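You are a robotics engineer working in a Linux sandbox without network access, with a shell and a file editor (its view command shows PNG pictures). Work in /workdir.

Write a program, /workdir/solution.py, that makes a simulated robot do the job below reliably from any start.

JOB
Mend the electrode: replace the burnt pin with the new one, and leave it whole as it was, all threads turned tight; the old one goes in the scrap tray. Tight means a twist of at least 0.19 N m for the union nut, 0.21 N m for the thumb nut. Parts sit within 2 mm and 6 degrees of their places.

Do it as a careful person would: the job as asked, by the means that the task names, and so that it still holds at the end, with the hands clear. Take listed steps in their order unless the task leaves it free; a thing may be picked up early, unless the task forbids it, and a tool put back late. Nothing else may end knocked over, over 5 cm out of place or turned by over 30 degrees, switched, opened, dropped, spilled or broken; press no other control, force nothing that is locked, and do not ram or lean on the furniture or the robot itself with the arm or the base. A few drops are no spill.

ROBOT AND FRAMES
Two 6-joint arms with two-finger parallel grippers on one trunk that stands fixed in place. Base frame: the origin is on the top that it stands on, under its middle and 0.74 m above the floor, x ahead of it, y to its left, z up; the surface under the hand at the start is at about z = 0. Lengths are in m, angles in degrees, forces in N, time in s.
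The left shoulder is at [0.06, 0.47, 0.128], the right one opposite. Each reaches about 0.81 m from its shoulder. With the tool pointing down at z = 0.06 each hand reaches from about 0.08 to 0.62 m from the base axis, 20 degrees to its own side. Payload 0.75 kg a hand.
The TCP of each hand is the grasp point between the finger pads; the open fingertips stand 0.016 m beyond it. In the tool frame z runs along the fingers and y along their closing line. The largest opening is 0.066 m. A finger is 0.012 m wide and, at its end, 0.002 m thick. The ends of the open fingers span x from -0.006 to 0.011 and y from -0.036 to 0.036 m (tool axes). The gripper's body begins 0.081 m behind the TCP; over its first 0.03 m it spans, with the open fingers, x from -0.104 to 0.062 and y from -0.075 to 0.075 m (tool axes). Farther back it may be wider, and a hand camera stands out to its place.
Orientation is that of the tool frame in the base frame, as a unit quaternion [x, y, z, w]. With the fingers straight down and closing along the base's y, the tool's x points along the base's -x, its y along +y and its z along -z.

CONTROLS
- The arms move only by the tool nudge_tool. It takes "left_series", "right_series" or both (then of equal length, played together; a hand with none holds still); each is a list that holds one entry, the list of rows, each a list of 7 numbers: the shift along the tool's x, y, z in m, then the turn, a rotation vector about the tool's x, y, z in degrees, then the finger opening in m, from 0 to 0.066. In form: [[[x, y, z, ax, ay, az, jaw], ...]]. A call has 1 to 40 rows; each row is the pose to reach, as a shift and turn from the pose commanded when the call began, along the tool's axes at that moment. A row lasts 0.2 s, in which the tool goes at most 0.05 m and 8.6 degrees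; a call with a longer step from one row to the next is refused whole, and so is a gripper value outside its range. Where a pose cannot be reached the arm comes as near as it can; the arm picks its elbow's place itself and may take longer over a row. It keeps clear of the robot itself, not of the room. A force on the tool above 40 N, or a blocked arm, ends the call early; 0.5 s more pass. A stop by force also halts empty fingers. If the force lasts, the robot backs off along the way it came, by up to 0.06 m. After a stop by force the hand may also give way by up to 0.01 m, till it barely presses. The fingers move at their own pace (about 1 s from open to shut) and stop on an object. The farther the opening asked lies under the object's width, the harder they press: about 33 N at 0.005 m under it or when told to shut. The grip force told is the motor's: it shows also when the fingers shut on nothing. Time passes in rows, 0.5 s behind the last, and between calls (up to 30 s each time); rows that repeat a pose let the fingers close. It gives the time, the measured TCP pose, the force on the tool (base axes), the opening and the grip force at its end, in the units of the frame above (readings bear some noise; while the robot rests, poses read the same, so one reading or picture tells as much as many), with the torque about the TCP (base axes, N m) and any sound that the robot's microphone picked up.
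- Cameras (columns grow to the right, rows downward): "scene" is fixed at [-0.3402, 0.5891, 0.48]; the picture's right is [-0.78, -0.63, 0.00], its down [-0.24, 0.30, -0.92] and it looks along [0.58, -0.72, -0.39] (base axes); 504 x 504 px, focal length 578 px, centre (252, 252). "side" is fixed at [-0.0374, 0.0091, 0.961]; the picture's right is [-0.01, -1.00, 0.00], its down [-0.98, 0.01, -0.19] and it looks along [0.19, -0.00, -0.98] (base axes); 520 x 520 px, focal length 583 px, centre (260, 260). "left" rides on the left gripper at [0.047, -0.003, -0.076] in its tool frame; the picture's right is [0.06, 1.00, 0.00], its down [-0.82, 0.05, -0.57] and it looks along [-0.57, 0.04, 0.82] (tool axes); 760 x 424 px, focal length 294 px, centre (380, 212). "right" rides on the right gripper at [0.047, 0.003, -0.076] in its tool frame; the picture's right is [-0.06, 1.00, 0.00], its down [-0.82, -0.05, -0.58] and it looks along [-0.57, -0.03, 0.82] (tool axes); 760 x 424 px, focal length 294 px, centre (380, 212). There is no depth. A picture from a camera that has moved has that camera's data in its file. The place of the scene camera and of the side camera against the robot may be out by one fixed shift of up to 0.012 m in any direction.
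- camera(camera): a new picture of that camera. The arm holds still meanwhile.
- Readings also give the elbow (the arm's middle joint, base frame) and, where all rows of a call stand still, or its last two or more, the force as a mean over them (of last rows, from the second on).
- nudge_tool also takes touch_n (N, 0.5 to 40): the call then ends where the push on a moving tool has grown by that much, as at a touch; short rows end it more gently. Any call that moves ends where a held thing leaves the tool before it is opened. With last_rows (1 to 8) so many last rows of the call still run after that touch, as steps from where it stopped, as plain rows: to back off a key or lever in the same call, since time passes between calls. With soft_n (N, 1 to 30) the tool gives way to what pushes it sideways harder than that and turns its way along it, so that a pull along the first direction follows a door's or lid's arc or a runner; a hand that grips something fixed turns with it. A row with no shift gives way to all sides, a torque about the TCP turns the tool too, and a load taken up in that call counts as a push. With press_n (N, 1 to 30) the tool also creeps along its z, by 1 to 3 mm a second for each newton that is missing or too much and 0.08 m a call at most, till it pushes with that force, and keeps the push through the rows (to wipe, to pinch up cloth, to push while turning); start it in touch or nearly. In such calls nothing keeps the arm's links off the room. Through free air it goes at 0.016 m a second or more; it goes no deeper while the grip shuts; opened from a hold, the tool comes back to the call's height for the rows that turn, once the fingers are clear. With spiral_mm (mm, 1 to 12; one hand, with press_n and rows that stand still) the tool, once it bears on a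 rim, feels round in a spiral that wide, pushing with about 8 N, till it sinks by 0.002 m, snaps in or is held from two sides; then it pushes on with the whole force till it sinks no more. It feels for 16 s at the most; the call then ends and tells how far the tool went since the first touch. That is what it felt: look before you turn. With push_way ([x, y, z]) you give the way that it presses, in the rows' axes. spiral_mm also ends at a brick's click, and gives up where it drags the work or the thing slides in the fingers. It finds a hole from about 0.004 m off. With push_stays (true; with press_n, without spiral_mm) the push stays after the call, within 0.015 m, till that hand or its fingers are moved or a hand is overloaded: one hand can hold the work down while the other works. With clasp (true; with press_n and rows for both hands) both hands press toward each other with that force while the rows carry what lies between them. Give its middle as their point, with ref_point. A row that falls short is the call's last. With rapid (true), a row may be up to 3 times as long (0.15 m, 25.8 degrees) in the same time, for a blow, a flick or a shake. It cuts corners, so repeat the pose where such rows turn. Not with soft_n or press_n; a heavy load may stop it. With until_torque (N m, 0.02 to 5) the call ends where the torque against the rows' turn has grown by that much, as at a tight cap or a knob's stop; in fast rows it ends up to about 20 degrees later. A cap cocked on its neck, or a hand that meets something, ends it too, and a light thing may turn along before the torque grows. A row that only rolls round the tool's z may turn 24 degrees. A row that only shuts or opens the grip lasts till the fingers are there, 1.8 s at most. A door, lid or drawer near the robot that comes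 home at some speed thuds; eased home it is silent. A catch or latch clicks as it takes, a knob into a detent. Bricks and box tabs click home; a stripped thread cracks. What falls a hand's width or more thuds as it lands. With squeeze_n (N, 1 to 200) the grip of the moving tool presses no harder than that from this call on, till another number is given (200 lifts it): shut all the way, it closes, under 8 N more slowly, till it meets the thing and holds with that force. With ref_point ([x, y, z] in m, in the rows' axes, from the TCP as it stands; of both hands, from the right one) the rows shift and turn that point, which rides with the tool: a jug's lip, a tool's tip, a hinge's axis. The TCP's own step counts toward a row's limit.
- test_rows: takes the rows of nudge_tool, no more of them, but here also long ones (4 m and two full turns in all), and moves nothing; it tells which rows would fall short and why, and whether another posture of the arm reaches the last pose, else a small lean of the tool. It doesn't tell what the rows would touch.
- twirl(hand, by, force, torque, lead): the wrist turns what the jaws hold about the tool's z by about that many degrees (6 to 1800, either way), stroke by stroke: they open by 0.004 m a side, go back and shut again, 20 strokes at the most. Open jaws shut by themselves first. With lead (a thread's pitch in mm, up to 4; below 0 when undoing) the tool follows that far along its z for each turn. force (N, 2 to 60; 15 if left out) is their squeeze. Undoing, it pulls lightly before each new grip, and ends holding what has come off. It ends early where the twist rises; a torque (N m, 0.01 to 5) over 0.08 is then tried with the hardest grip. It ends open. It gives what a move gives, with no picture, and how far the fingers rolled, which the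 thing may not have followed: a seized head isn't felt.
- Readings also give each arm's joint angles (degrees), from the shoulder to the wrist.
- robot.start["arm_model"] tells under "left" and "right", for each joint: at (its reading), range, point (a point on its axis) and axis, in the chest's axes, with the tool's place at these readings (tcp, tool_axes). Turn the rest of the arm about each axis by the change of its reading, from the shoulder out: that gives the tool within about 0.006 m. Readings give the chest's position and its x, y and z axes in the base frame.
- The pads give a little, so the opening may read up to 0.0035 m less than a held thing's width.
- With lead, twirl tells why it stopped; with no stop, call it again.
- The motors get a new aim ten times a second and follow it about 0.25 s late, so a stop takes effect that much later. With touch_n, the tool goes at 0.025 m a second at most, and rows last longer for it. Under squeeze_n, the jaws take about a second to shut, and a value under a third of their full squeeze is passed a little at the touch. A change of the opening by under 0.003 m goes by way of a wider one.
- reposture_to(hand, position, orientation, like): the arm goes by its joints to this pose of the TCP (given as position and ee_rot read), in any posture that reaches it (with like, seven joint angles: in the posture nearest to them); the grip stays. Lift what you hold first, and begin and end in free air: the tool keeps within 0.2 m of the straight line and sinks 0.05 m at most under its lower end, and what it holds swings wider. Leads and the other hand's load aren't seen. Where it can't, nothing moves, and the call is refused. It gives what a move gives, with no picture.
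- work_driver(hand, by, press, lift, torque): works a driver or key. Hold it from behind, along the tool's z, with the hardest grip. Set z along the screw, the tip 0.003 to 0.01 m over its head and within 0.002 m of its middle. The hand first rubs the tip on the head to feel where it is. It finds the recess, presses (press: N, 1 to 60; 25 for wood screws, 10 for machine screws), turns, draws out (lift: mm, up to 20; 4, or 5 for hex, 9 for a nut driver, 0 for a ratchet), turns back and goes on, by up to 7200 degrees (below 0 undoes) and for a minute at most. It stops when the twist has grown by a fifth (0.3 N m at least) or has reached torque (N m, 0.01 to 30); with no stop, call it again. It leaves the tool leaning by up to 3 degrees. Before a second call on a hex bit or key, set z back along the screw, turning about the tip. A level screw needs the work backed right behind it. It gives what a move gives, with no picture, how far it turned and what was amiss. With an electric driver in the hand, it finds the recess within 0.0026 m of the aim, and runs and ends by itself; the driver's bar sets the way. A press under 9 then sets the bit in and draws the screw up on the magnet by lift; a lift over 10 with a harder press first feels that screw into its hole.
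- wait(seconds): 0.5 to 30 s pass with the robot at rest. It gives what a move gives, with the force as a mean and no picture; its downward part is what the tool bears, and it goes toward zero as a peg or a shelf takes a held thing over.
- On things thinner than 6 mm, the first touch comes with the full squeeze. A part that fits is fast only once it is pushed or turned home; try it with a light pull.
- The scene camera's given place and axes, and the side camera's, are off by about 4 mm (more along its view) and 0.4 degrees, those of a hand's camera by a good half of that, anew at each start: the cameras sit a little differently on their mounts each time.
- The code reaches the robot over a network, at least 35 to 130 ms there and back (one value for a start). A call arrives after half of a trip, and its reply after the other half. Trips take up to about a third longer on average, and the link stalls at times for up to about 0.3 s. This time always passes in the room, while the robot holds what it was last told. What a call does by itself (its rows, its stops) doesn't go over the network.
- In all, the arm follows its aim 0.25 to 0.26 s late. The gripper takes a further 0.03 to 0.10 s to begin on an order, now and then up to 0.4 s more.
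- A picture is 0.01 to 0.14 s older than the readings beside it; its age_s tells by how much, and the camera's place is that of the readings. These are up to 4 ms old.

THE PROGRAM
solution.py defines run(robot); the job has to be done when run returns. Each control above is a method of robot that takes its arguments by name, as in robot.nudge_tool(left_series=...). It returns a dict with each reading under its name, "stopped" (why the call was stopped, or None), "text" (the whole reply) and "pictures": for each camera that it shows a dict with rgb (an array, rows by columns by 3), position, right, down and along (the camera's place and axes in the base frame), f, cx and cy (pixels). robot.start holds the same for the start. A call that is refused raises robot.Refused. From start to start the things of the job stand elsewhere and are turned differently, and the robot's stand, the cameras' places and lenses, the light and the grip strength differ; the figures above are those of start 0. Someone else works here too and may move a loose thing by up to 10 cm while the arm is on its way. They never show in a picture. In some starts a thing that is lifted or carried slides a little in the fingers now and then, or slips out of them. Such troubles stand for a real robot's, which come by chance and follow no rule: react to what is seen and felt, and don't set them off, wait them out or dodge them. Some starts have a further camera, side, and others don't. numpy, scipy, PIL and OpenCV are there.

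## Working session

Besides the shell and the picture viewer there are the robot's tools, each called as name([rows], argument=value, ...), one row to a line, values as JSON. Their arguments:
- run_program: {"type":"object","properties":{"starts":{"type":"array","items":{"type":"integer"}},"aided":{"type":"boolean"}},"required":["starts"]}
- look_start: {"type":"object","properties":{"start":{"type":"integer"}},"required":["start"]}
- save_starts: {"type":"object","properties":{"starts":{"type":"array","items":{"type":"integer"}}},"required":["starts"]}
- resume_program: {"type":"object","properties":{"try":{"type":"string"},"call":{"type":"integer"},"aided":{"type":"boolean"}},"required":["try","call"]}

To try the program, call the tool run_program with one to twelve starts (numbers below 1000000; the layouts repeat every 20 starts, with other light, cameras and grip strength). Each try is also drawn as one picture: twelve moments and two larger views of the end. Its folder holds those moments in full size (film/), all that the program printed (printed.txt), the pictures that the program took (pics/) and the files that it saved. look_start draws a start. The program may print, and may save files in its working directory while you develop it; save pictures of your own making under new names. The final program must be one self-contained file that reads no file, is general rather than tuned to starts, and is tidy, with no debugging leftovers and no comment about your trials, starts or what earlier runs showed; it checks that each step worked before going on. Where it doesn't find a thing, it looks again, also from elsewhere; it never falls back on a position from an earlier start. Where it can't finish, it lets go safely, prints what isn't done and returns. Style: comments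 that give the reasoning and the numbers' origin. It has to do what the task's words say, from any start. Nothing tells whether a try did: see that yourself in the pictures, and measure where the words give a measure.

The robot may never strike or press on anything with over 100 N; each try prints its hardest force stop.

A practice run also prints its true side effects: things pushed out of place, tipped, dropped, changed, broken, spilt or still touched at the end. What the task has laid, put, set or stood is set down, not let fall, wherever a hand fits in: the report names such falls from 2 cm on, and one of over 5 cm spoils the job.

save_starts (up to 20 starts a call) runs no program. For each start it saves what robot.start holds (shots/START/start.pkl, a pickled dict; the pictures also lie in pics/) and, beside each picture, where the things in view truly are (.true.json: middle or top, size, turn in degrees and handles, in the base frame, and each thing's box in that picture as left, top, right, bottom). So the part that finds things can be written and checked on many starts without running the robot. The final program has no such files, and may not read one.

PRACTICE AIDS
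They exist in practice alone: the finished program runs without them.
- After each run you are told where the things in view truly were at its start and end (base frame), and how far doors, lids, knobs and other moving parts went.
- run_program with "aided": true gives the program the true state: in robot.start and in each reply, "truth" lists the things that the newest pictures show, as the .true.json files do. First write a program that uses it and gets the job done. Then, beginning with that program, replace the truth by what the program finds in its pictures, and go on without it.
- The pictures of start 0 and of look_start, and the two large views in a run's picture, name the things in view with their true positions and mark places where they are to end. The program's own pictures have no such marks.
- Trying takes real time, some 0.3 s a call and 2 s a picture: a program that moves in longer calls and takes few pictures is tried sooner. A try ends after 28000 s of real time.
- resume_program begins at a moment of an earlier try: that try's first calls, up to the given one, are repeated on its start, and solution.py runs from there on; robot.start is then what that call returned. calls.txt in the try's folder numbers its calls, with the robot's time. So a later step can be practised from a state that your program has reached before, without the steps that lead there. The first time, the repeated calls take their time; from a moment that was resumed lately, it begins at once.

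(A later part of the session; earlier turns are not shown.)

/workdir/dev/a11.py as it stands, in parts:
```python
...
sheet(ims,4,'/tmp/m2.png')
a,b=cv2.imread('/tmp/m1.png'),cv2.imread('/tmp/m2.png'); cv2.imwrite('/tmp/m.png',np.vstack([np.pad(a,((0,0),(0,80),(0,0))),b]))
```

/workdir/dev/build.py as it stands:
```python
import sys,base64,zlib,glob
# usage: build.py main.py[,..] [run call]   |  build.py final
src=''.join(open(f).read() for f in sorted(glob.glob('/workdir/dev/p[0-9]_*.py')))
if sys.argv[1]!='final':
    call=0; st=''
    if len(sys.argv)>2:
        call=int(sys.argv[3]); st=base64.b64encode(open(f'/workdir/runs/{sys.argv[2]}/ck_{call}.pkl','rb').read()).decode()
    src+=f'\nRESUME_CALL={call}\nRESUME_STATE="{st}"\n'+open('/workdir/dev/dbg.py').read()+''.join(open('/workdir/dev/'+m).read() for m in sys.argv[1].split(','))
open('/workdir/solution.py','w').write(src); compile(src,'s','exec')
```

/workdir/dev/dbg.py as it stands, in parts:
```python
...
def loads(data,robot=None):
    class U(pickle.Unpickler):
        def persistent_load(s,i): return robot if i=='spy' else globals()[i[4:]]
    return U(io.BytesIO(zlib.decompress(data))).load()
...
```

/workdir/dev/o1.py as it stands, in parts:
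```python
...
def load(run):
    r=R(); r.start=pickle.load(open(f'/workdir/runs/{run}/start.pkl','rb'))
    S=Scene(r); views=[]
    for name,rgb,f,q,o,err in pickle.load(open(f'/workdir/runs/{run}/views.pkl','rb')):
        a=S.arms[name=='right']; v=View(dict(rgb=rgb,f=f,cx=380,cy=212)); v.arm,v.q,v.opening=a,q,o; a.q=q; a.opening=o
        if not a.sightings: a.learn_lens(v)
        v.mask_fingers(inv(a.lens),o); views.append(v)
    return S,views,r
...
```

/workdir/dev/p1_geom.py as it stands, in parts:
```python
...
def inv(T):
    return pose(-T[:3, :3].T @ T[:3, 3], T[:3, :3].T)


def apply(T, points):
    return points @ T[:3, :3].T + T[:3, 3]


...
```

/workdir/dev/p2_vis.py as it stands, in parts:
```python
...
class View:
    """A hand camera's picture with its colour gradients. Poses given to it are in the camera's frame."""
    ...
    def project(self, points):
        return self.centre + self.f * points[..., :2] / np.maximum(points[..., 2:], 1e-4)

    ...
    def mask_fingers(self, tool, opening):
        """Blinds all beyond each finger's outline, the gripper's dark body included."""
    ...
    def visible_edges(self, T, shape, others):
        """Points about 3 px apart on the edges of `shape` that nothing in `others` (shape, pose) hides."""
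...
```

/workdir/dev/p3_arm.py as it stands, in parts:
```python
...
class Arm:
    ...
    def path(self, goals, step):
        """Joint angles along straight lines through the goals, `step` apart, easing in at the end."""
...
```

```bash
cd /workdir; cat > dev/lib.py <<'E'
import pickle,sys,glob
import numpy as np
for f in sorted(glob.glob('/workdir/dev/p[0-9]_*.py')): exec(open(f).read())
RESUME_CALL=0
exec(open('/workdir/dev/dbg.py').read())
def vw(run,n):
    return loads(open(f'/workdir/runs/{run}/v_{n}.pkl','rb').read())
def vlist(run): return sorted(int(f.split('_')[-1][:-4]) for f in glob.glob(f'/workdir/runs/{run}/v_*.pkl'))
def log(run): return pickle.load(open(f'/workdir/runs/{run}/log.pkl','rb'))
def mkview(d):
    w=View(dict(rgb=d['rgb'],f=d['f'],cx=380,cy=212)); w.mask_fingers(inv(d['lens']),d['opening']); return w
def crop(view,items,c,half=70,sc=3,label=''):
    im=cv2.resize(view.rgb[...,::-1],None,fx=sc,fy=sc,interpolation=cv2.INTER_CUBIC)
    for k,(shape,T) in enumerate(items):
        P,_=view.visible_edges(T,shape,[o for j,o in enumerate(items) if j!=k])
        for u in view.project(apply(T,P)): cv2.circle(im,tuple(((u+.5)*sc-.5).round().astype(int).tolist()),1,[(0,255,0),(255,0,255),(255,255,0),(0,255,255)][k%4],-1)
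    im=np.pad(im,((half*sc*2,)*2,(half*sc*2,)*2,(0,0))); u,v=(np.clip(c,-half,[760+half,424+half]).astype(int)+2*half)*sc
    im=im[v-half*sc:v+half*sc,u-half*sc:u+half*sc].copy(); cv2.putText(im,str(label),(3,14),0,.5,(0,255,255))
    return im
def sheet(ims,cols,name='/tmp/m.png'):
    ims=list(ims)
    while len(ims)%cols: ims.append(ims[0]*0)
    cv2.imwrite(name,np.vstack([np.hstack(ims[i:i+cols]) for i in range(0,len(ims),cols)]))
E
cat > dev/pv.py <<'E'
import sys; sys.path.insert(0,'/workdir/dev')
from lib import *
# pv.py run cols scale n1 n2 ...
run=sys.argv[1]; sc=float(sys.argv[3]); ims=[]
for n in sys.argv[4:]:
    im=cv2.resize(vw(run,n)['rgb'][...,::-1],None,fx=sc,fy=sc,interpolation=cv2.INTER_AREA); cv2.putText(im,n,(3,14),0,.5,(0,255,255)); ims.append(im)
sheet(ims,int(sys.argv[2]))
E
cat > dev/pl.py <<'E'
import sys; sys.path.insert(0,'/workdir/dev')
from lib import *
# pl.py run arm a b [thing]
run,arm,a,b=sys.argv[1:5]
for n,name,k,r in log(run):
    if int(a)<=n<=int(b):
        rows=k.get(arm+'_series',[[]])[0]
        t=[ (x['name'][:9],x['centre'],x.get('tilt'),x['yaw']) for x in r.get('truth',[]) if len(sys.argv)>5 and any(s in x['name'] for s in sys.argv[5:]) and 'centre' in x] if name=='camera' else ''
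        print(n,name[:5],r['clock'],len(rows),np.array(rows[-1])*[1e3,1e3,1e3,1,1,1,1e3] if rows else '',np.array(r[arm+'_position'])*1000,'F',r[arm+'_force'],'T',r[arm+'_wrist_torque'][2],'o',r[arm+'_opening'],(r['stopped'] or '')[:60],t)
E
python3 dev/pl.py 013_start14 right 155 164 sleeve face burnt; python3 dev/pv.py 013_start14 2 .9 156 163 168 182;  python3 dev/pl.py 013_start2 right 134 173 union;
```

```text
155 nudge 389.0 17 [-26.5 208.1 -72.8  -0.2  -0.5   1.   66. ] [159.6  -3.3 127.3] F [-3.0, -13.4, -4.8] T -0.02 o 0.066  
134 nudge 332.4 16 [   0.     0.    -1.4    0.     0.  -330.     0. ] [154.    0.9  70.6] F [1.0, 4.2, -0.4] T -0.04 o 0.0403  
135 nudge 336.7 16 [  0.    0.   -0.    0.    0.  329.8  48.4] [154.    0.4  70.2] F [-0.7, -2.9, -1.6] T -0.04 o 0.0482  
136 nudge 340.7 16 [   0.     0.    -1.4    0.     0.  -330.     0. ] [153.9   0.3  71.9] F [-0.1, 4.1, -2.1] T -0.07 o 0.0403  
137 nudge 344.6 16 [  0.    0.   -0.    0.    0.  329.9  48.4] [154.4   0.6  72.1] F [0.1, 1.1, -0.9] T -0.03 o 0.0482  
138 nudge 348.6 16 [   0.     0.    -1.4    0.     0.  -330.     0. ] [154.2   0.2  73.4] F [0.9, 3.6, -1.8] T 0.0 o 0.0403  
139 nudge 351.8 12 [  0.    0.   -0.    0.    0.  252.1  48.4] [154.3   0.3  73.5] F [-0.4, -1.0, -1.4] T 0.0 o 0.0482  
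140 nudge 354.9 12 [   0.     0.    -1.1    0.     0.  -252.     0. ] [153.9  -0.1  74.2] F [1.2, 5.8, 0.2] T 0.0 o 0.0413  
141 nudge 358.1 12 [  0.    0.   -0.    0.    0.  240.1  48.4] [153.6  -0.1  75.3] F [0.5, 0.1, 0.9] T -0.01 o 0.0482  
142 nudge 359.4 4 [-2.5 -0.4  0.8  0.2  0.1 -0.7 48.4] [155.8   0.5  76. ] F [-3.0, -9.5, -2.3] T 0.01 o 0.0482  
143 nudge 360.8 4 [-0.4 -0.5  1.   0.1  0.   0.  48.4] [156.6   0.3  74.7] F [-0.8, -5.2, -1.0] T 0.02 o 0.0482  
144 nudge 361.9 2 [0. 0. 0. 0. 0. 0. 0.] [156.7   0.4  74.7] F [-1.2, -4.7, 0.4] T 0.0 o 0.0413  
145 nudge 363.9 7 [-0.4 -0.  -7.  -0.1 -0.  -0.   0. ] [156.3  -0.2  76.6] F [0.3, -0.1, -2.7] T -0.04 o 0.0413  
146 nudge 365.2 4 [ 0.2  0.1  6.  -0.   0.  -0.   0. ] [156.6   0.3  75.2] F [-0.7, -0.6, -0.5] T -0.02 o 0.0413  
147 nudge 367.0 5 [ 0.   0.  -0.   0.   0.  85.5 48.4] [156.7   0.3  75.4] F [0.6, 2.0, 0.1] T 0.03 o 0.0482  
148 nudge 368.3 4 [ 0.3 -2.9  1.1 -0.  -0.  -0.9 48.4] [154.2   0.1  73.5] F [1.7, 5.5, 0.6] T -0.01 o 0.0482  
149 nudge 372.3 16 [   0.     0.    -1.3    0.     0.  -324.     0. ] [153.3  -0.2  73.9] F [-0.7, -5.7, -0.6] T 0.0 o 0.0406  
150 nudge 375.4 12 [  0.    0.   -0.    0.    0.  240.3  48.4] [153.3   0.8  75.1] F [1.7, 7.6, 1.5] T -0.02 o 0.0485  
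151 nudge 376.8 4 [-2.8 -0.2  1.8  0.1  0.  -0.7 48.4] [156.    0.2  74.6] F [-0.5, -3.1, -1.7] T 0.02 o 0.0485  
152 nudge 378.4 2 [0. 0. 0. 0. 0. 0. 0.] [156.    0.1  74.6] F [-0.4, -4.7, -0.9] T 0.02 o 0.0406  
153 nudge 380.4 7 [ 0.  -0.4 -7.  -0.1 -0.1  0.1  0. ] [156.2  -0.1  76.4] F [-0.7, 0.6, -3.2] T 0.0 o 0.0406  
154 nudge 381.8 4 [ 0.2  0.1  6.  -0.   0.  -0.   0. ] [156.4  -0.1  74.6] F [1.0, 1.2, 0.2] T 0.0 o 0.0406  
155 nudge 383.5 5 [ 0.   0.  -0.   0.   0.  85.2 48.4] [156.4   0.2  74.7] F [1.9, 9.1, 1.3] T -0.03 o 0.0485  
156 nudge 384.9 4 [ 0.5 -2.1  1.   0.1 -0.  -0.7 48.4] [155.2   0.   74. ] F [1.3, -1.6, -0.8] T -0.05 o 0.0485  
157 nudge 386.2 4 [ 0.2 -0.9  0.   0.1  0.  -0.  48.4] [153.5  -0.1  74. ] F [-1.0, -7.4, -1.8] T 0.01 o 0.0485  
158 nudge 390.2 16 [   0.     0.    -1.4    0.     0.  -324.     0. ] [153.6  -0.2  74.2] F [0.4, 0.8, -0.7] T 0.01 o 0.0403  
159 nudge 393.3 12 [  0.    0.   -0.    0.    0.  240.4  48.4] [153.8  -1.   74.6] F [0.2, 2.4, -0.5] T 0.0 o 0.0485  
160 nudge 394.7 4 [-3.1 -0.   1.5 -0.   0.  -0.5 48.4] [156.1  -0.3  74.7] F [-2.3, -4.4, -1.0] T 0.03 o 0.0485  
161 nudge 396.3 2 [0. 0. 0. 0. 0. 0. 0.] [156.1  -0.2  74.7] F [-1.3, -4.9, -0.9] T -0.02 o 0.0406  
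162 nudge 398.3 7 [-0.  -0.2 -7.6 -0.2  0.  -0.1  0. ] [156.1  -0.5  76.8] F [-1.1, 0.3, -4.0] T 0.01 o 0.0406  
163 nudge 399.6 4 [ 0.2  0.1  6.  -0.   0.  -0.   0. ] [156.2  -0.3  74.8] F [-1.3, -7.2, -3.0] T 0.04 o 0.0406  
164 nudge 401.2 5 [ 0.   0.  -0.   0.   0.  85.3 48.4] [156.5  -0.3  74.8] F [1.5, 6.8, 1.1] T 0.0 o 0.0485  
165 nudge 402.6 4 [ 0.8 -2.2  1.1 -0.1 -0.1 -0.6 48.4] [153.8  -0.5  72.8] F [-0.9, -7.4, -3.1] T 0.02 o 0.0485  
166 nudge 406.5 16 [   0.     0.    -1.4    0.     0.  -324.     0. ] [154.2   0.4  75.1] F [0.9, 3.5, 0.1] T -0.02 o 0.0413  
167 nudge 409.7 12 [  0.    0.   -0.    0.    0.  239.8  48.4] [154.   -0.1  75. ] F [-0.7, -1.9, -2.0] T 0.04 o 0.0482  
168 nudge 411.0 4 [-2.8  0.1  1.   0.  -0.  -0.6 48.4] [156.1   0.6  75.6] F [-0.4, -4.5, -1.2] T -0.04 o 0.0482  
169 nudge 412.4 4 [-0.4 -0.5  1.4  0.2  0.1  0.1 48.4] [157.4   0.3  74.5] F [-1.4, -4.2, -1.1] T 0.05 o 0.0482  
170 nudge 414.0 2 [0. 0. 0. 0. 0. 0. 0.] [157.3   0.1  74.6] F [-1.5, -8.5, -0.2] T 0.0 o 0.0413  
171 nudge 415.8 6 [-0.6 -0.4 -6.5 -0.  -0.1  0.   0. ] [157.   -0.3  78.1] F [1.8, 10.2, 0.0] T 0.01 o 0.0413  
172 nudge 419.2 14 [ -1.5  -1.4 -49.3   0.4   0.1   0.3   0. ] [156.9  -0.8 122.7] F [1.1, 3.2, -4.2] T 0.01 o 0.0413  
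173 nudge 423.7 18 [ 122.9 -100.7   84.    -0.7    0.2   60.4    0. ] [  48.9 -114.5   43.1] F [0.4, 3.5, -3.7] T 0.04 o 0.0413  Traceback (most recent call last):
  File "/workdir/dev/pl.py", line 9, in <module>
    print(n,name[:5],r['clock'],len(rows),np.array(rows[-1])*[1e3,1e3,1e3,1,1,1,1e3] if rows else '',np.array(r[arm+'_position'])*1000,'F',r[arm+'_force'],'T',r[arm+'_wrist_torque'][2],'o',r[arm+'_opening'],(r['stopped'] or '')[:60],t)
                     ~^^^^^^^^^
KeyError: 'clock'
```

View /tmp/m.png

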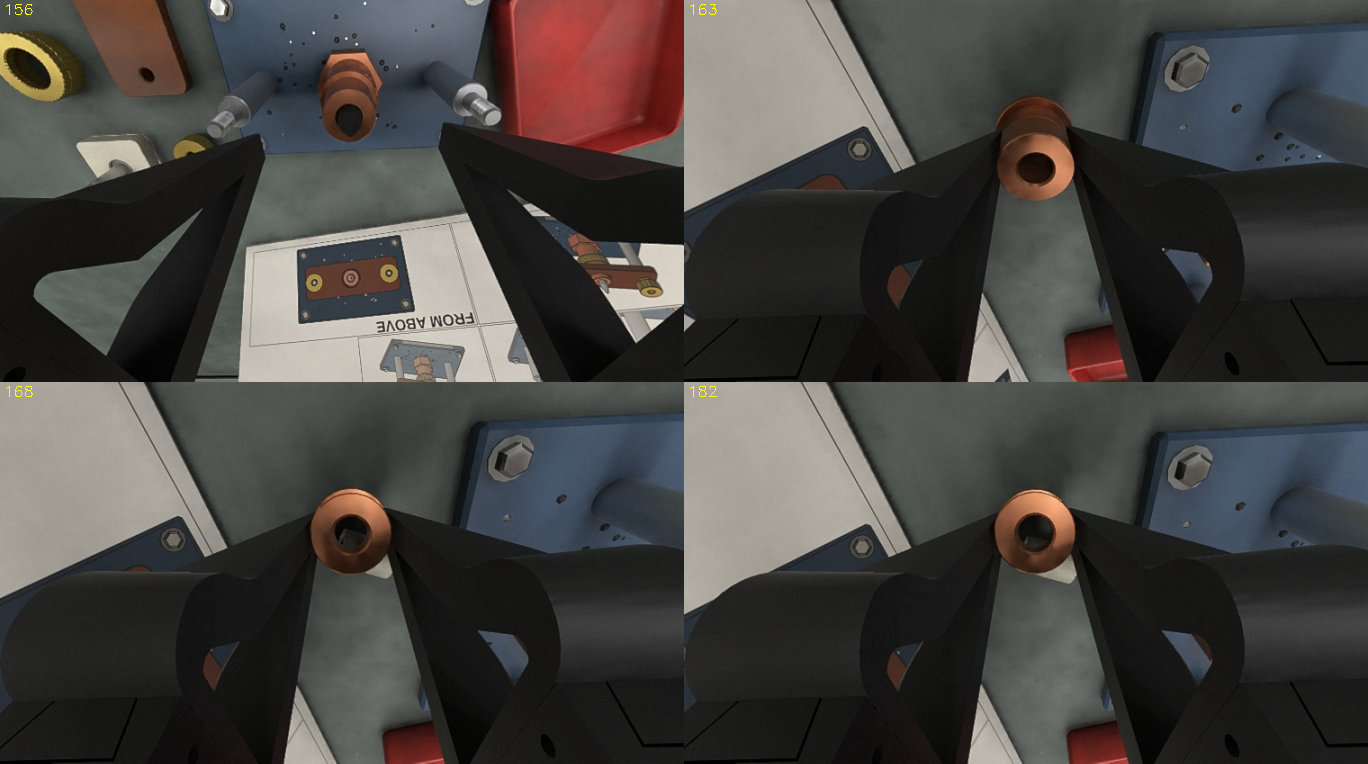

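```bash
cd /workdir/dev; wc -l p*.py build.py hooks.py dbg.py lib.py; cat p1_geom.py p2_vis.py
```

```text
   83 p1_geom.py
  300 p2_vis.py
  298 p3_arm.py
  163 p4_things.py
  326 p5_scene.py
  352 p6_job.py
    9 pl.py
    7 pv.py
    9 build.py
   67 hooks.py
   43 dbg.py
   23 lib.py
 1680 total
import copy
import itertools

import cv2
import numpy as np
from scipy.spatial import cKDTree
from scipy.spatial.transform import Rotation

MM = 0.001
DEG = np.pi / 180
UP = np.array([0.0, 0.0, 1.0])


# ---------------------------------------------------------------- rigid motions (4 x 4 matrices)

def pose(p=(0, 0, 0), rot=None):
    T = np.eye(4)
    T[:3, 3] = p
    if rot is not None:
        T[:3, :3] = rot
    return T


def turn(vector):
    return cv2.Rodrigues(np.array(vector, float))[0]


def inv(T):
    return pose(-T[:3, :3].T @ T[:3, 3], T[:3, :3].T)


def apply(T, points):
    return points @ T[:3, :3].T + T[:3, 3]


def twist(x):
    """The motion given by a shift x[:3] and a rotation vector x[3:]."""
    return pose(x[:3], turn(x[3:]))


def untwist(T):
    return np.r_[T[:3, 3], Rotation.from_matrix(T[:3, :3]).as_rotvec()]


def adjoint(T):
    """Takes a small twist in T's own axes to the same twist in the axes that T is given in."""
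    rot = T[:3, :3]
    return np.block([[rot, np.cross(T[:3, 3], rot.T).T], [np.zeros((3, 3)), rot]])


def upright(p, yaw=0.0):
    return pose(p, turn([0, 0, yaw]))


def fingers_down(p, yaw):
    """Tool pose with the fingers straight down; at yaw 0 they close along the base's y."""
    return pose(p, turn([0, 0, yaw]) @ np.diag([-1.0, 1.0, -1.0]))


def raised(T, height):
    return pose(height * UP) @ T


def tilt_of(T):
    return np.arccos(np.clip(T[2, 2], -1, 1))


def yaw_of(T):
    """The yaw of an upright part or of a tool with the fingers down: both go by their y axis."""
    return np.arctan2(-T[0, 1], T[1, 1])


def wrap(angle, period=2 * np.pi):
    return (angle + period / 2) % period - period / 2


def spread(shift_mm, turn_deg, of=np.eye(4)):
    """Covariance of a twist of the pose `of`, from standard deviations (one or three of each kind)
    along the axes that the pose is given in."""
    axes = adjoint(pose(rot=of[:3, :3]))
    return axes.T @ np.diag(np.r_[np.ones(3) * shift_mm * MM, np.ones(3) * turn_deg * DEG] ** 2) @ axes


# ---------------------------------------------------------------- shapes and their edges

class Solid:
    """An upright piece of a thing, given in mm: a rectangle `core` (half sizes) rounded by r, so a
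    disc where there is no core. `edges` names those that show well in a picture: t(op rim),
    b(ottom rim), s(ide outline of a round piece), h(ole rims on top), u(nderside hole rims)."""

    def __init__(self, z0, z1, r, edges, core=(0, 0), at=(0, 0), holes=(), r_top=None, hollow=False):
        self.z0, self.z1, self.r, self.edges, self.hollow = z0 * MM, z1 * MM, r * MM, edges, hollow
        self.r_top = self.r if r_top is None else r_top * MM
        self.core, self.at = np.array(core) * MM, np.array(at) * MM
        self.holes = [np.array(hole) * MM for hole in holes]

    def moved(self, shift):
        twin = copy.copy(self)
        twin.at, twin.z0, twin.z1 = self.at + shift[:2], self.z0 + shift[2], self.z1 + shift[2]
        return twin

    def radius(self, z):
        return self.r + (self.r_top - self.r) * (z - self.z0) / (self.z1 - self.z0)

    @staticmethod
    def rim(centre, core, r, z, step):
        points, ways = [], []
        for k, corner in enumerate([(1, 1), (-1, 1), (-1, -1), (1, -1)]):
            count = max(1, round(r * np.pi / 2 / step))
            arc = (k + (np.arange(count) + 0.5) / count) * np.pi / 2
            along = np.arange(step / 2, 2 * core[k % 2], step)
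            a = np.r_[arc, np.full(len(along), (k + 1) * np.pi / 2)]
            way = np.c_[-np.sin(a), np.cos(a)]
            points.append(centre + core * corner + r * np.c_[np.cos(a), np.sin(a)]
                          + np.r_[0 * arc, along][:, None] * way)
            ways.append(way)
        points, ways = np.vstack(points), np.vstack(ways)
        return np.c_[points, np.full(len(points), z)], np.c_[ways, np.zeros(len(ways))]

    def edge_points(self, eye, step):
        """Points on the edges, `step` apart, with the edges' directions."""
        if 't' in self.edges:
            yield self.rim(self.at, self.core, self.r_top, self.z1, step)
        if 'b' in self.edges:
            yield self.rim(self.at, self.core, self.r, self.z0, step)
        for kind, z in (('h', self.z1), ('u', self.z0)):
            if kind in self.edges:
                for x, y, r in self.holes:
                    yield self.rim(self.at + [x, y], np.zeros(2), r, z, step)
        to_eye = eye[:2] - self.at
        if 's' in self.edges and np.hypot(*to_eye) > abs(self.radius(eye[2])):
            count = max(1, int((self.z1 - self.z0) / step))
            for side in (1, -1):
                a = np.arctan2(to_eye[1], to_eye[0]) + side * np.arccos(self.radius(eye[2]) / np.hypot(*to_eye))
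                out = np.array([np.cos(a), np.sin(a)])
                foot, top = np.r_[self.at + self.r * out, self.z0], np.r_[self.at + self.r_top * out, self.z1]
                yield line_points(foot, top, count)

    def cloud(self):
        """Points all over the piece, close enough that a finger can't slip between them."""
        levels = np.linspace(self.z0, self.z1, int((self.z1 - self.z0) / 0.012) + 2)
        points = [self.rim(self.at, self.core, self.radius(z), z, 0.004)[0] for z in levels]
        if not self.hollow:
            x, y = np.meshgrid(*(np.linspace(-half, half, int(half / 0.003) + 1) for half in self.core))
            points.append(np.c_[x.ravel(), y.ravel(), np.full(x.size, self.z1)] + [*self.at, 0])
        return np.vstack(points)

    def hides(self, points, eye, grow):
        """Which lines of sight from the points to the eye pass through this piece."""
        if self.hollow:
            return np.zeros(len(points), bool)
        sight = eye - points
        rise = np.where(np.abs(sight[:, 2]) < 1e-9, 1e-9, sight[:, 2])
        ends = (np.array([[self.z0 - grow], [self.z1 + grow]]) - points[:, 2]) / rise
        first, last = np.clip(ends.min(0), 0, 1), np.clip(ends.max(0), 0, 1)
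        # The point nearest to the axis is among those tried, so a thin post is not stepped over.
        nearest = ((self.at - points[:, :2]) * sight[:, :2]).sum(1) / ((sight[:, :2] ** 2).sum(1) + 1e-12)
        t = np.c_[np.linspace(first, last, 7).T, np.clip(nearest, first, last)]
        tried = points[:, None] + t[..., None] * sight[:, None]
        xy = tried[..., :2] - self.at
        out = np.abs(xy) - self.core
        inside = np.linalg.norm(np.maximum(out, 0), axis=2) < self.radius(tried[..., 2]) + grow
        for x, y, r in self.holes:
            inside &= np.linalg.norm(xy - [x, y], axis=2) > r - grow
        return inside.any(1) & (last > first)


def line_points(a, b, count):
    share = (np.arange(count)[:, None] + 0.5) / count
    return a + share * (b - a), np.tile((b - a) / np.linalg.norm(b - a), (count, 1))


class Lines:
    """Straight edges that hide nothing: the outline of the fingers."""

    def __init__(self, ends):
        self.ends = ends
        self.at, self.z1 = np.zeros(2), 0.0

    def edge_points(self, eye, step):
        for a, b in self.ends:
            yield line_points(a, b, int(np.linalg.norm(b - a) / step) + 1)

    def hides(self, points, eye, grow):
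        return np.zeros(len(points), bool)


# Three edges of the finger on the tool's +y side, in mm from the middle of its closed tip's plane
# (x, y, z of both ends), triangulated from pictures at several openings: the far edge of its inner
# face, its tip, and the near edge of its back.
FINGER_EDGES = np.array([[[-2.7, 0.34, 12.0], [-17.77, 4.46, -30.0]],
                         [[-0.35, -0.1, 15.39], [7.15, 0.02, 15.65]],
                         [[9.1, 3.4, 12.0], [15.45, 17.68, -20.0]]]) * MM


def finger_edges(opening):
    return [Lines([(ends + [0, opening / 2, 0]) * [1, side, 1] for ends in FINGER_EDGES for side in (1, -1)])]


# ---------------------------------------------------------------- fitting shapes to a picture

FARTHEST_SLIDE = 48   # px: 9 degrees of the camera's view, more than the hand is ever read wrong


class View:
    """A hand camera's picture with its colour gradients. Poses given to it are in the camera's frame."""

    def __init__(self, picture):
        self.rgb = np.asarray(picture['rgb'])
        self.f = picture['f']
        self.centre = np.array([picture['cx'], picture['cy']]) - 0.5   # pixel 0 spans 0 to 1
        self.size = np.array(self.rgb.shape[1::-1])
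        self.blind = np.zeros(self.rgb.shape[:2], np.uint8)
        smooth = cv2.GaussianBlur(self.rgb.astype(np.float32), (0, 0), 0.8)
        grey = smooth.mean(2, keepdims=True)
        # Hue counts double, since shade changes the brightness but not the hue; dividing by the
        # brightness around makes the gradients the same in any light.
        mixed = grey + 2 * cv2.GaussianBlur(smooth - grey, (0, 0), 0.7)
        gain = 1 / (cv2.GaussianBlur(grey, (0, 0), 2.0)[..., None] + 30) / np.sqrt(3) / 8
        self.gx = cv2.Sobel(mixed, cv2.CV_32F, 1, 0) * gain
        self.gy = cv2.Sobel(mixed, cv2.CV_32F, 0, 1) * gain
        self.edge_maps = None

    def edgy(self, above):
        """The pixels where the colour changes faster than `above`."""
        return (self.gx ** 2 + self.gy ** 2).sum(2) > above ** 2

    def tinted(self, tint):
        """The pixels whose hue lies in the range `tint` (degrees), and that are clearly coloured."""
        hue, saturation, _ = cv2.split(cv2.cvtColor(cv2.blur(self.rgb, (3, 3)) / np.float32(255), cv2.COLOR_RGB2HSV))
        return ((hue - tint[0]) % 360 < tint[1] - tint[0]) & (saturation > 0.38)

    def outline(self, points, grow=0):
        """The pixels inside the hull of the points."""
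        mask = np.zeros_like(self.blind)
        points = points[points[:, 2] > 0.01]
        if len(points) > 2:
            hull = cv2.convexHull(np.clip(self.project(points), -3000, 3000).round().astype(np.int32))
            cv2.fillConvexPoly(mask, hull, 1)
            if grow:
                cv2.polylines(mask, [hull], True, 1, 2 * grow)
        return mask > 0

    def near_edges(self, T, shape, reach):
        """The pixels within `reach` of the shape's edges."""
        mask = np.zeros_like(self.blind)
        u, v = self.project(apply(T, self.visible_edges(T, shape, ())[0])).round().astype(int).T
        mask[v, u] = 1
        return cv2.dilate(mask, np.ones((2 * reach + 1,) * 2)) > 0

    def patches(self, mask, radius, least):
        """The middles of the patches of about that radius (px) that the mask fills by the share `least`."""
        small = cv2.resize((mask & (self.blind == 0)).astype(np.float32), None, fx=0.25, fy=0.25,
                           interpolation=cv2.INTER_AREA)
        filled = cv2.GaussianBlur(small, (0, 0), radius / 6, borderType=cv2.BORDER_CONSTANT)
        side = int(radius / 4) * 2 + 3
        v, u = np.nonzero((filled == cv2.dilate(filled, np.ones((side, side)))) & (filled > least))
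        return (np.c_[u, v] * 4 + 1.5)[np.argsort(-filled[v, u])]

    def project(self, points):
        return self.centre + self.f * points[..., :2] / np.maximum(points[..., 2:], 1e-4)

    def shows(self, points):
        """Which points lie in the picture and not behind the fingers."""
        uv = self.project(points)
        ok = (points[..., 2] > 0.02) & (uv > 2).all(-1) & (uv < self.size - 3).all(-1)
        u, v = np.round(uv[ok]).astype(int).T
        ok[ok] = self.blind[v, u] == 0
        return ok

    def mask_fingers(self, tool, opening):
        """Blinds all beyond each finger's outline, the gripper's dark body included."""
        for side in (1, -1):
            inner, tip, back = (FINGER_EDGES + [0, opening / 2, 0]) * [1, side, 1]
            outline = self.project(apply(tool, np.array(
                [inner[0] + 1.6 * (inner[1] - inner[0]), inner[0], tip[0] - [MM, 0, 0], tip[1] + [MM, 0, 0],
                 back[0], back[1]])))
            outward = np.sign(outline[-1, 0] - outline[3, 0]) * 2000
            corners = np.vstack([outline, outline[-1] + [outward, -0.06 * abs(outward)],
                                 outline[0] + [outward, 500], outline[0] + [0, 500]])
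            cv2.fillPoly(self.blind, [np.round(corners).astype(np.int32)], 1)
        self.blind = cv2.dilate(self.blind, np.ones((7, 7), np.uint8))

    def visible_edges(self, T, shape, others):
        """Points about 3 px apart on the edges of `shape` that nothing in `others` (shape, pose) hides."""
        eye = inv(T)[:3, 3]
        found = [edge for solid in shape for edge in solid.edge_points(
            eye, 3 * np.linalg.norm(eye - [*solid.at, solid.z1]) / self.f)]
        points, ways = (np.vstack(column) for column in zip(*found))
        ok = self.shows(apply(T, points))
        for solids, back, grow in [(shape, np.eye(4), -0.15 * MM)] + [
                (solids, inv(at) @ T, 0.3 * MM) for solids, at in others]:
            for solid in solids:
                ok[ok] = ~solid.hides(apply(back, points[ok]), apply(back, eye), grow)
        return points[ok], ways[ok]

    def linearise(self, T, points, ways):
        """Each point's pixel, the edge's normal there, and how a twist of the thing moves it along that."""
        seen = apply(T, points)
        uv = self.project(seen)
        along = self.project(seen + 1e-4 * ways @ T[:3, :3].T) - uv
        normal = along[:, ::-1] * [1, -1] / (np.linalg.norm(along, axis=1, keepdims=True) + 1e-12)
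        rate = self.f / seen[:, 2:] * np.c_[normal, -(normal * seen[:, :2]).sum(1) / seen[:, 2]] @ T[:3, :3]
        return uv, normal, np.c_[rate, np.cross(points, rate)]

    def edges_near(self, uv, normal, reach):
        """Where along each normal the picture has an edge running the right way, and how clear it is."""
        offsets = np.arange(-reach, reach + 0.01, 0.5)
        at = (uv[:, None] + offsets[None, :, None] * normal[:, None]).astype(np.float32)
        gx, gy = (cv2.remap(g, at[..., 0], at[..., 1], cv2.INTER_CUBIC) for g in (self.gx, self.gy))
        nx, ny = normal[:, 0, None, None], normal[:, 1, None, None]
        across, along = np.linalg.norm(gx * nx + gy * ny, axis=2), np.linalg.norm(gy * nx - gx * ny, axis=2)
        before, here, after = across[:, :-2], across[:, 1:-1], across[:, 2:]
        peak = (here > before) & (here >= after) & (here > 1.8 * along[:, 1:-1])
        where = offsets[1:-1] + peak * 0.25 * (after - before) / np.maximum(2 * here - before - after, 1e-9)
        # Grain and the bench's mottling stay under about 0.012; from 0.05 on an edge is beyond doubt.
        return where, peak * np.clip((here - 0.012) / 0.04, 0, 1) * 1.5 * np.sqrt(here / (here + 0.1))

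    def fit(self, expected, doubt, shape, others, start, scales):
        """Draws the shape onto the edges near it, with a reach that shrinks through `scales` (px).
        `doubt` is the covariance of its twist from `expected`."""
        T, prior = start, np.linalg.inv(doubt)
        for scale in scales:
            points, ways = self.visible_edges(T, shape, others)
            if len(points) < 12:
                return Fit(T)
            uv, normal, J = self.linearise(T, points, ways)
            where, clear = self.edges_near(uv, normal, int(3 * scale + 1))
            pull, x = prior @ untwist(inv(expected) @ T), np.zeros(6)
            for _ in range(5):
                vote = clear * np.exp(-0.5 * ((where - (J @ x)[:, None]) / scale) ** 2)
                goal = (vote * where).sum(1) / (vote.sum(1) + 1e-9)
                hit = vote.sum(1) / (vote.sum(1) + 0.15)
                weight = hit / (6 * scale ** 2)   # neighbours err alike: six points count as one
                information = J.T @ (weight[:, None] * J)
                x = np.linalg.solve(information + prior, J.T @ (weight * goal) - pull)
            T = T @ twist(x)
        return Fit(T, hit.mean(), len(points), information, J.T @ (weight * (goal - J @ x)))

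    def slide(self, T, shape, reach, others=()):
        """Slides the shape's outline over the picture by up to `reach` px, to where most of it lies on
        edges. The pose is turned about the camera to match."""
        points, ways = self.visible_edges(T, shape, others)
        if len(points) < 12:
            return Fit(T)
        uv, normal, _ = self.linearise(T, points, ways)
        if self.edge_maps is None:
            self.edge_maps = []
            for a in np.arange(8) * np.pi / 8:
                across = np.linalg.norm(self.gx * np.cos(a) + self.gy * np.sin(a), axis=2)
                along = np.linalg.norm(self.gy * np.cos(a) - self.gx * np.sin(a), axis=2)
                clear = np.clip((across - 1.5 * along - 0.01) / 0.04, 0, 1).astype(np.float32) * (self.blind == 0)
                clear = cv2.GaussianBlur(cv2.dilate(clear, np.ones((3, 3))), (0, 0), 1.2)
                self.edge_maps.append(np.pad(clear, FARTHEST_SLIDE))
        reach = int(min(reach, FARTHEST_SLIDE))
        bins = np.round(np.arctan2(normal[:, 1], normal[:, 0]) / np.pi * 8).astype(int) % 8
        score = sum(self.edge_maps[k][v - reach:v + reach + 1, u - reach:u + reach + 1]
                    for (u, v), k in zip(np.round(uv).astype(int) + FARTHEST_SLIDE, bins))
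        shift = np.array(np.unravel_index(score.argmax(), score.shape))[::-1] - reach
        was, now = self.ray(uv.mean(0)), self.ray(uv.mean(0) + shift)
        return Fit(pose(rot=turn(np.cross(was, now))) @ T, score.max() / len(points), len(points))

    def match(self, expected, doubt, shape, others, slide=True):
        """Fits the shape; where the doubt is more than the fit can bridge, it is first slid into place."""
        blur = self.f * np.sqrt(np.linalg.eigvalsh(doubt[:3, :3]).max()) / np.linalg.norm(expected[:3, 3])
        start = self.slide(expected, shape, 3 * blur, others).T if slide and blur > 3 else expected
        return self.fit(expected, doubt, shape, others, start, (5, 3, 2, 1.4, 1, 0.7)[0 if blur > 8 else 1:])

    def ray(self, uv):
        way = np.r_[(np.array(uv) - self.centre) / self.f, 1]
        return way / np.linalg.norm(way)


class Fit:
    """A fitted pose, the share of the model's edge points that found an edge, their count, and what
    the picture alone says of the pose (information and pull on its twist)."""

    def __init__(self, T, share=0.0, count=0, information=np.zeros((6, 6)), pull=np.zeros(6)):
        self.T, self.share, self.count, self.information, self.pull = T, share, count, information, pull
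        # Of two poses, the better one explains more edges without asking for some that aren't there.
        self.score = count * (share - 0.45)
```

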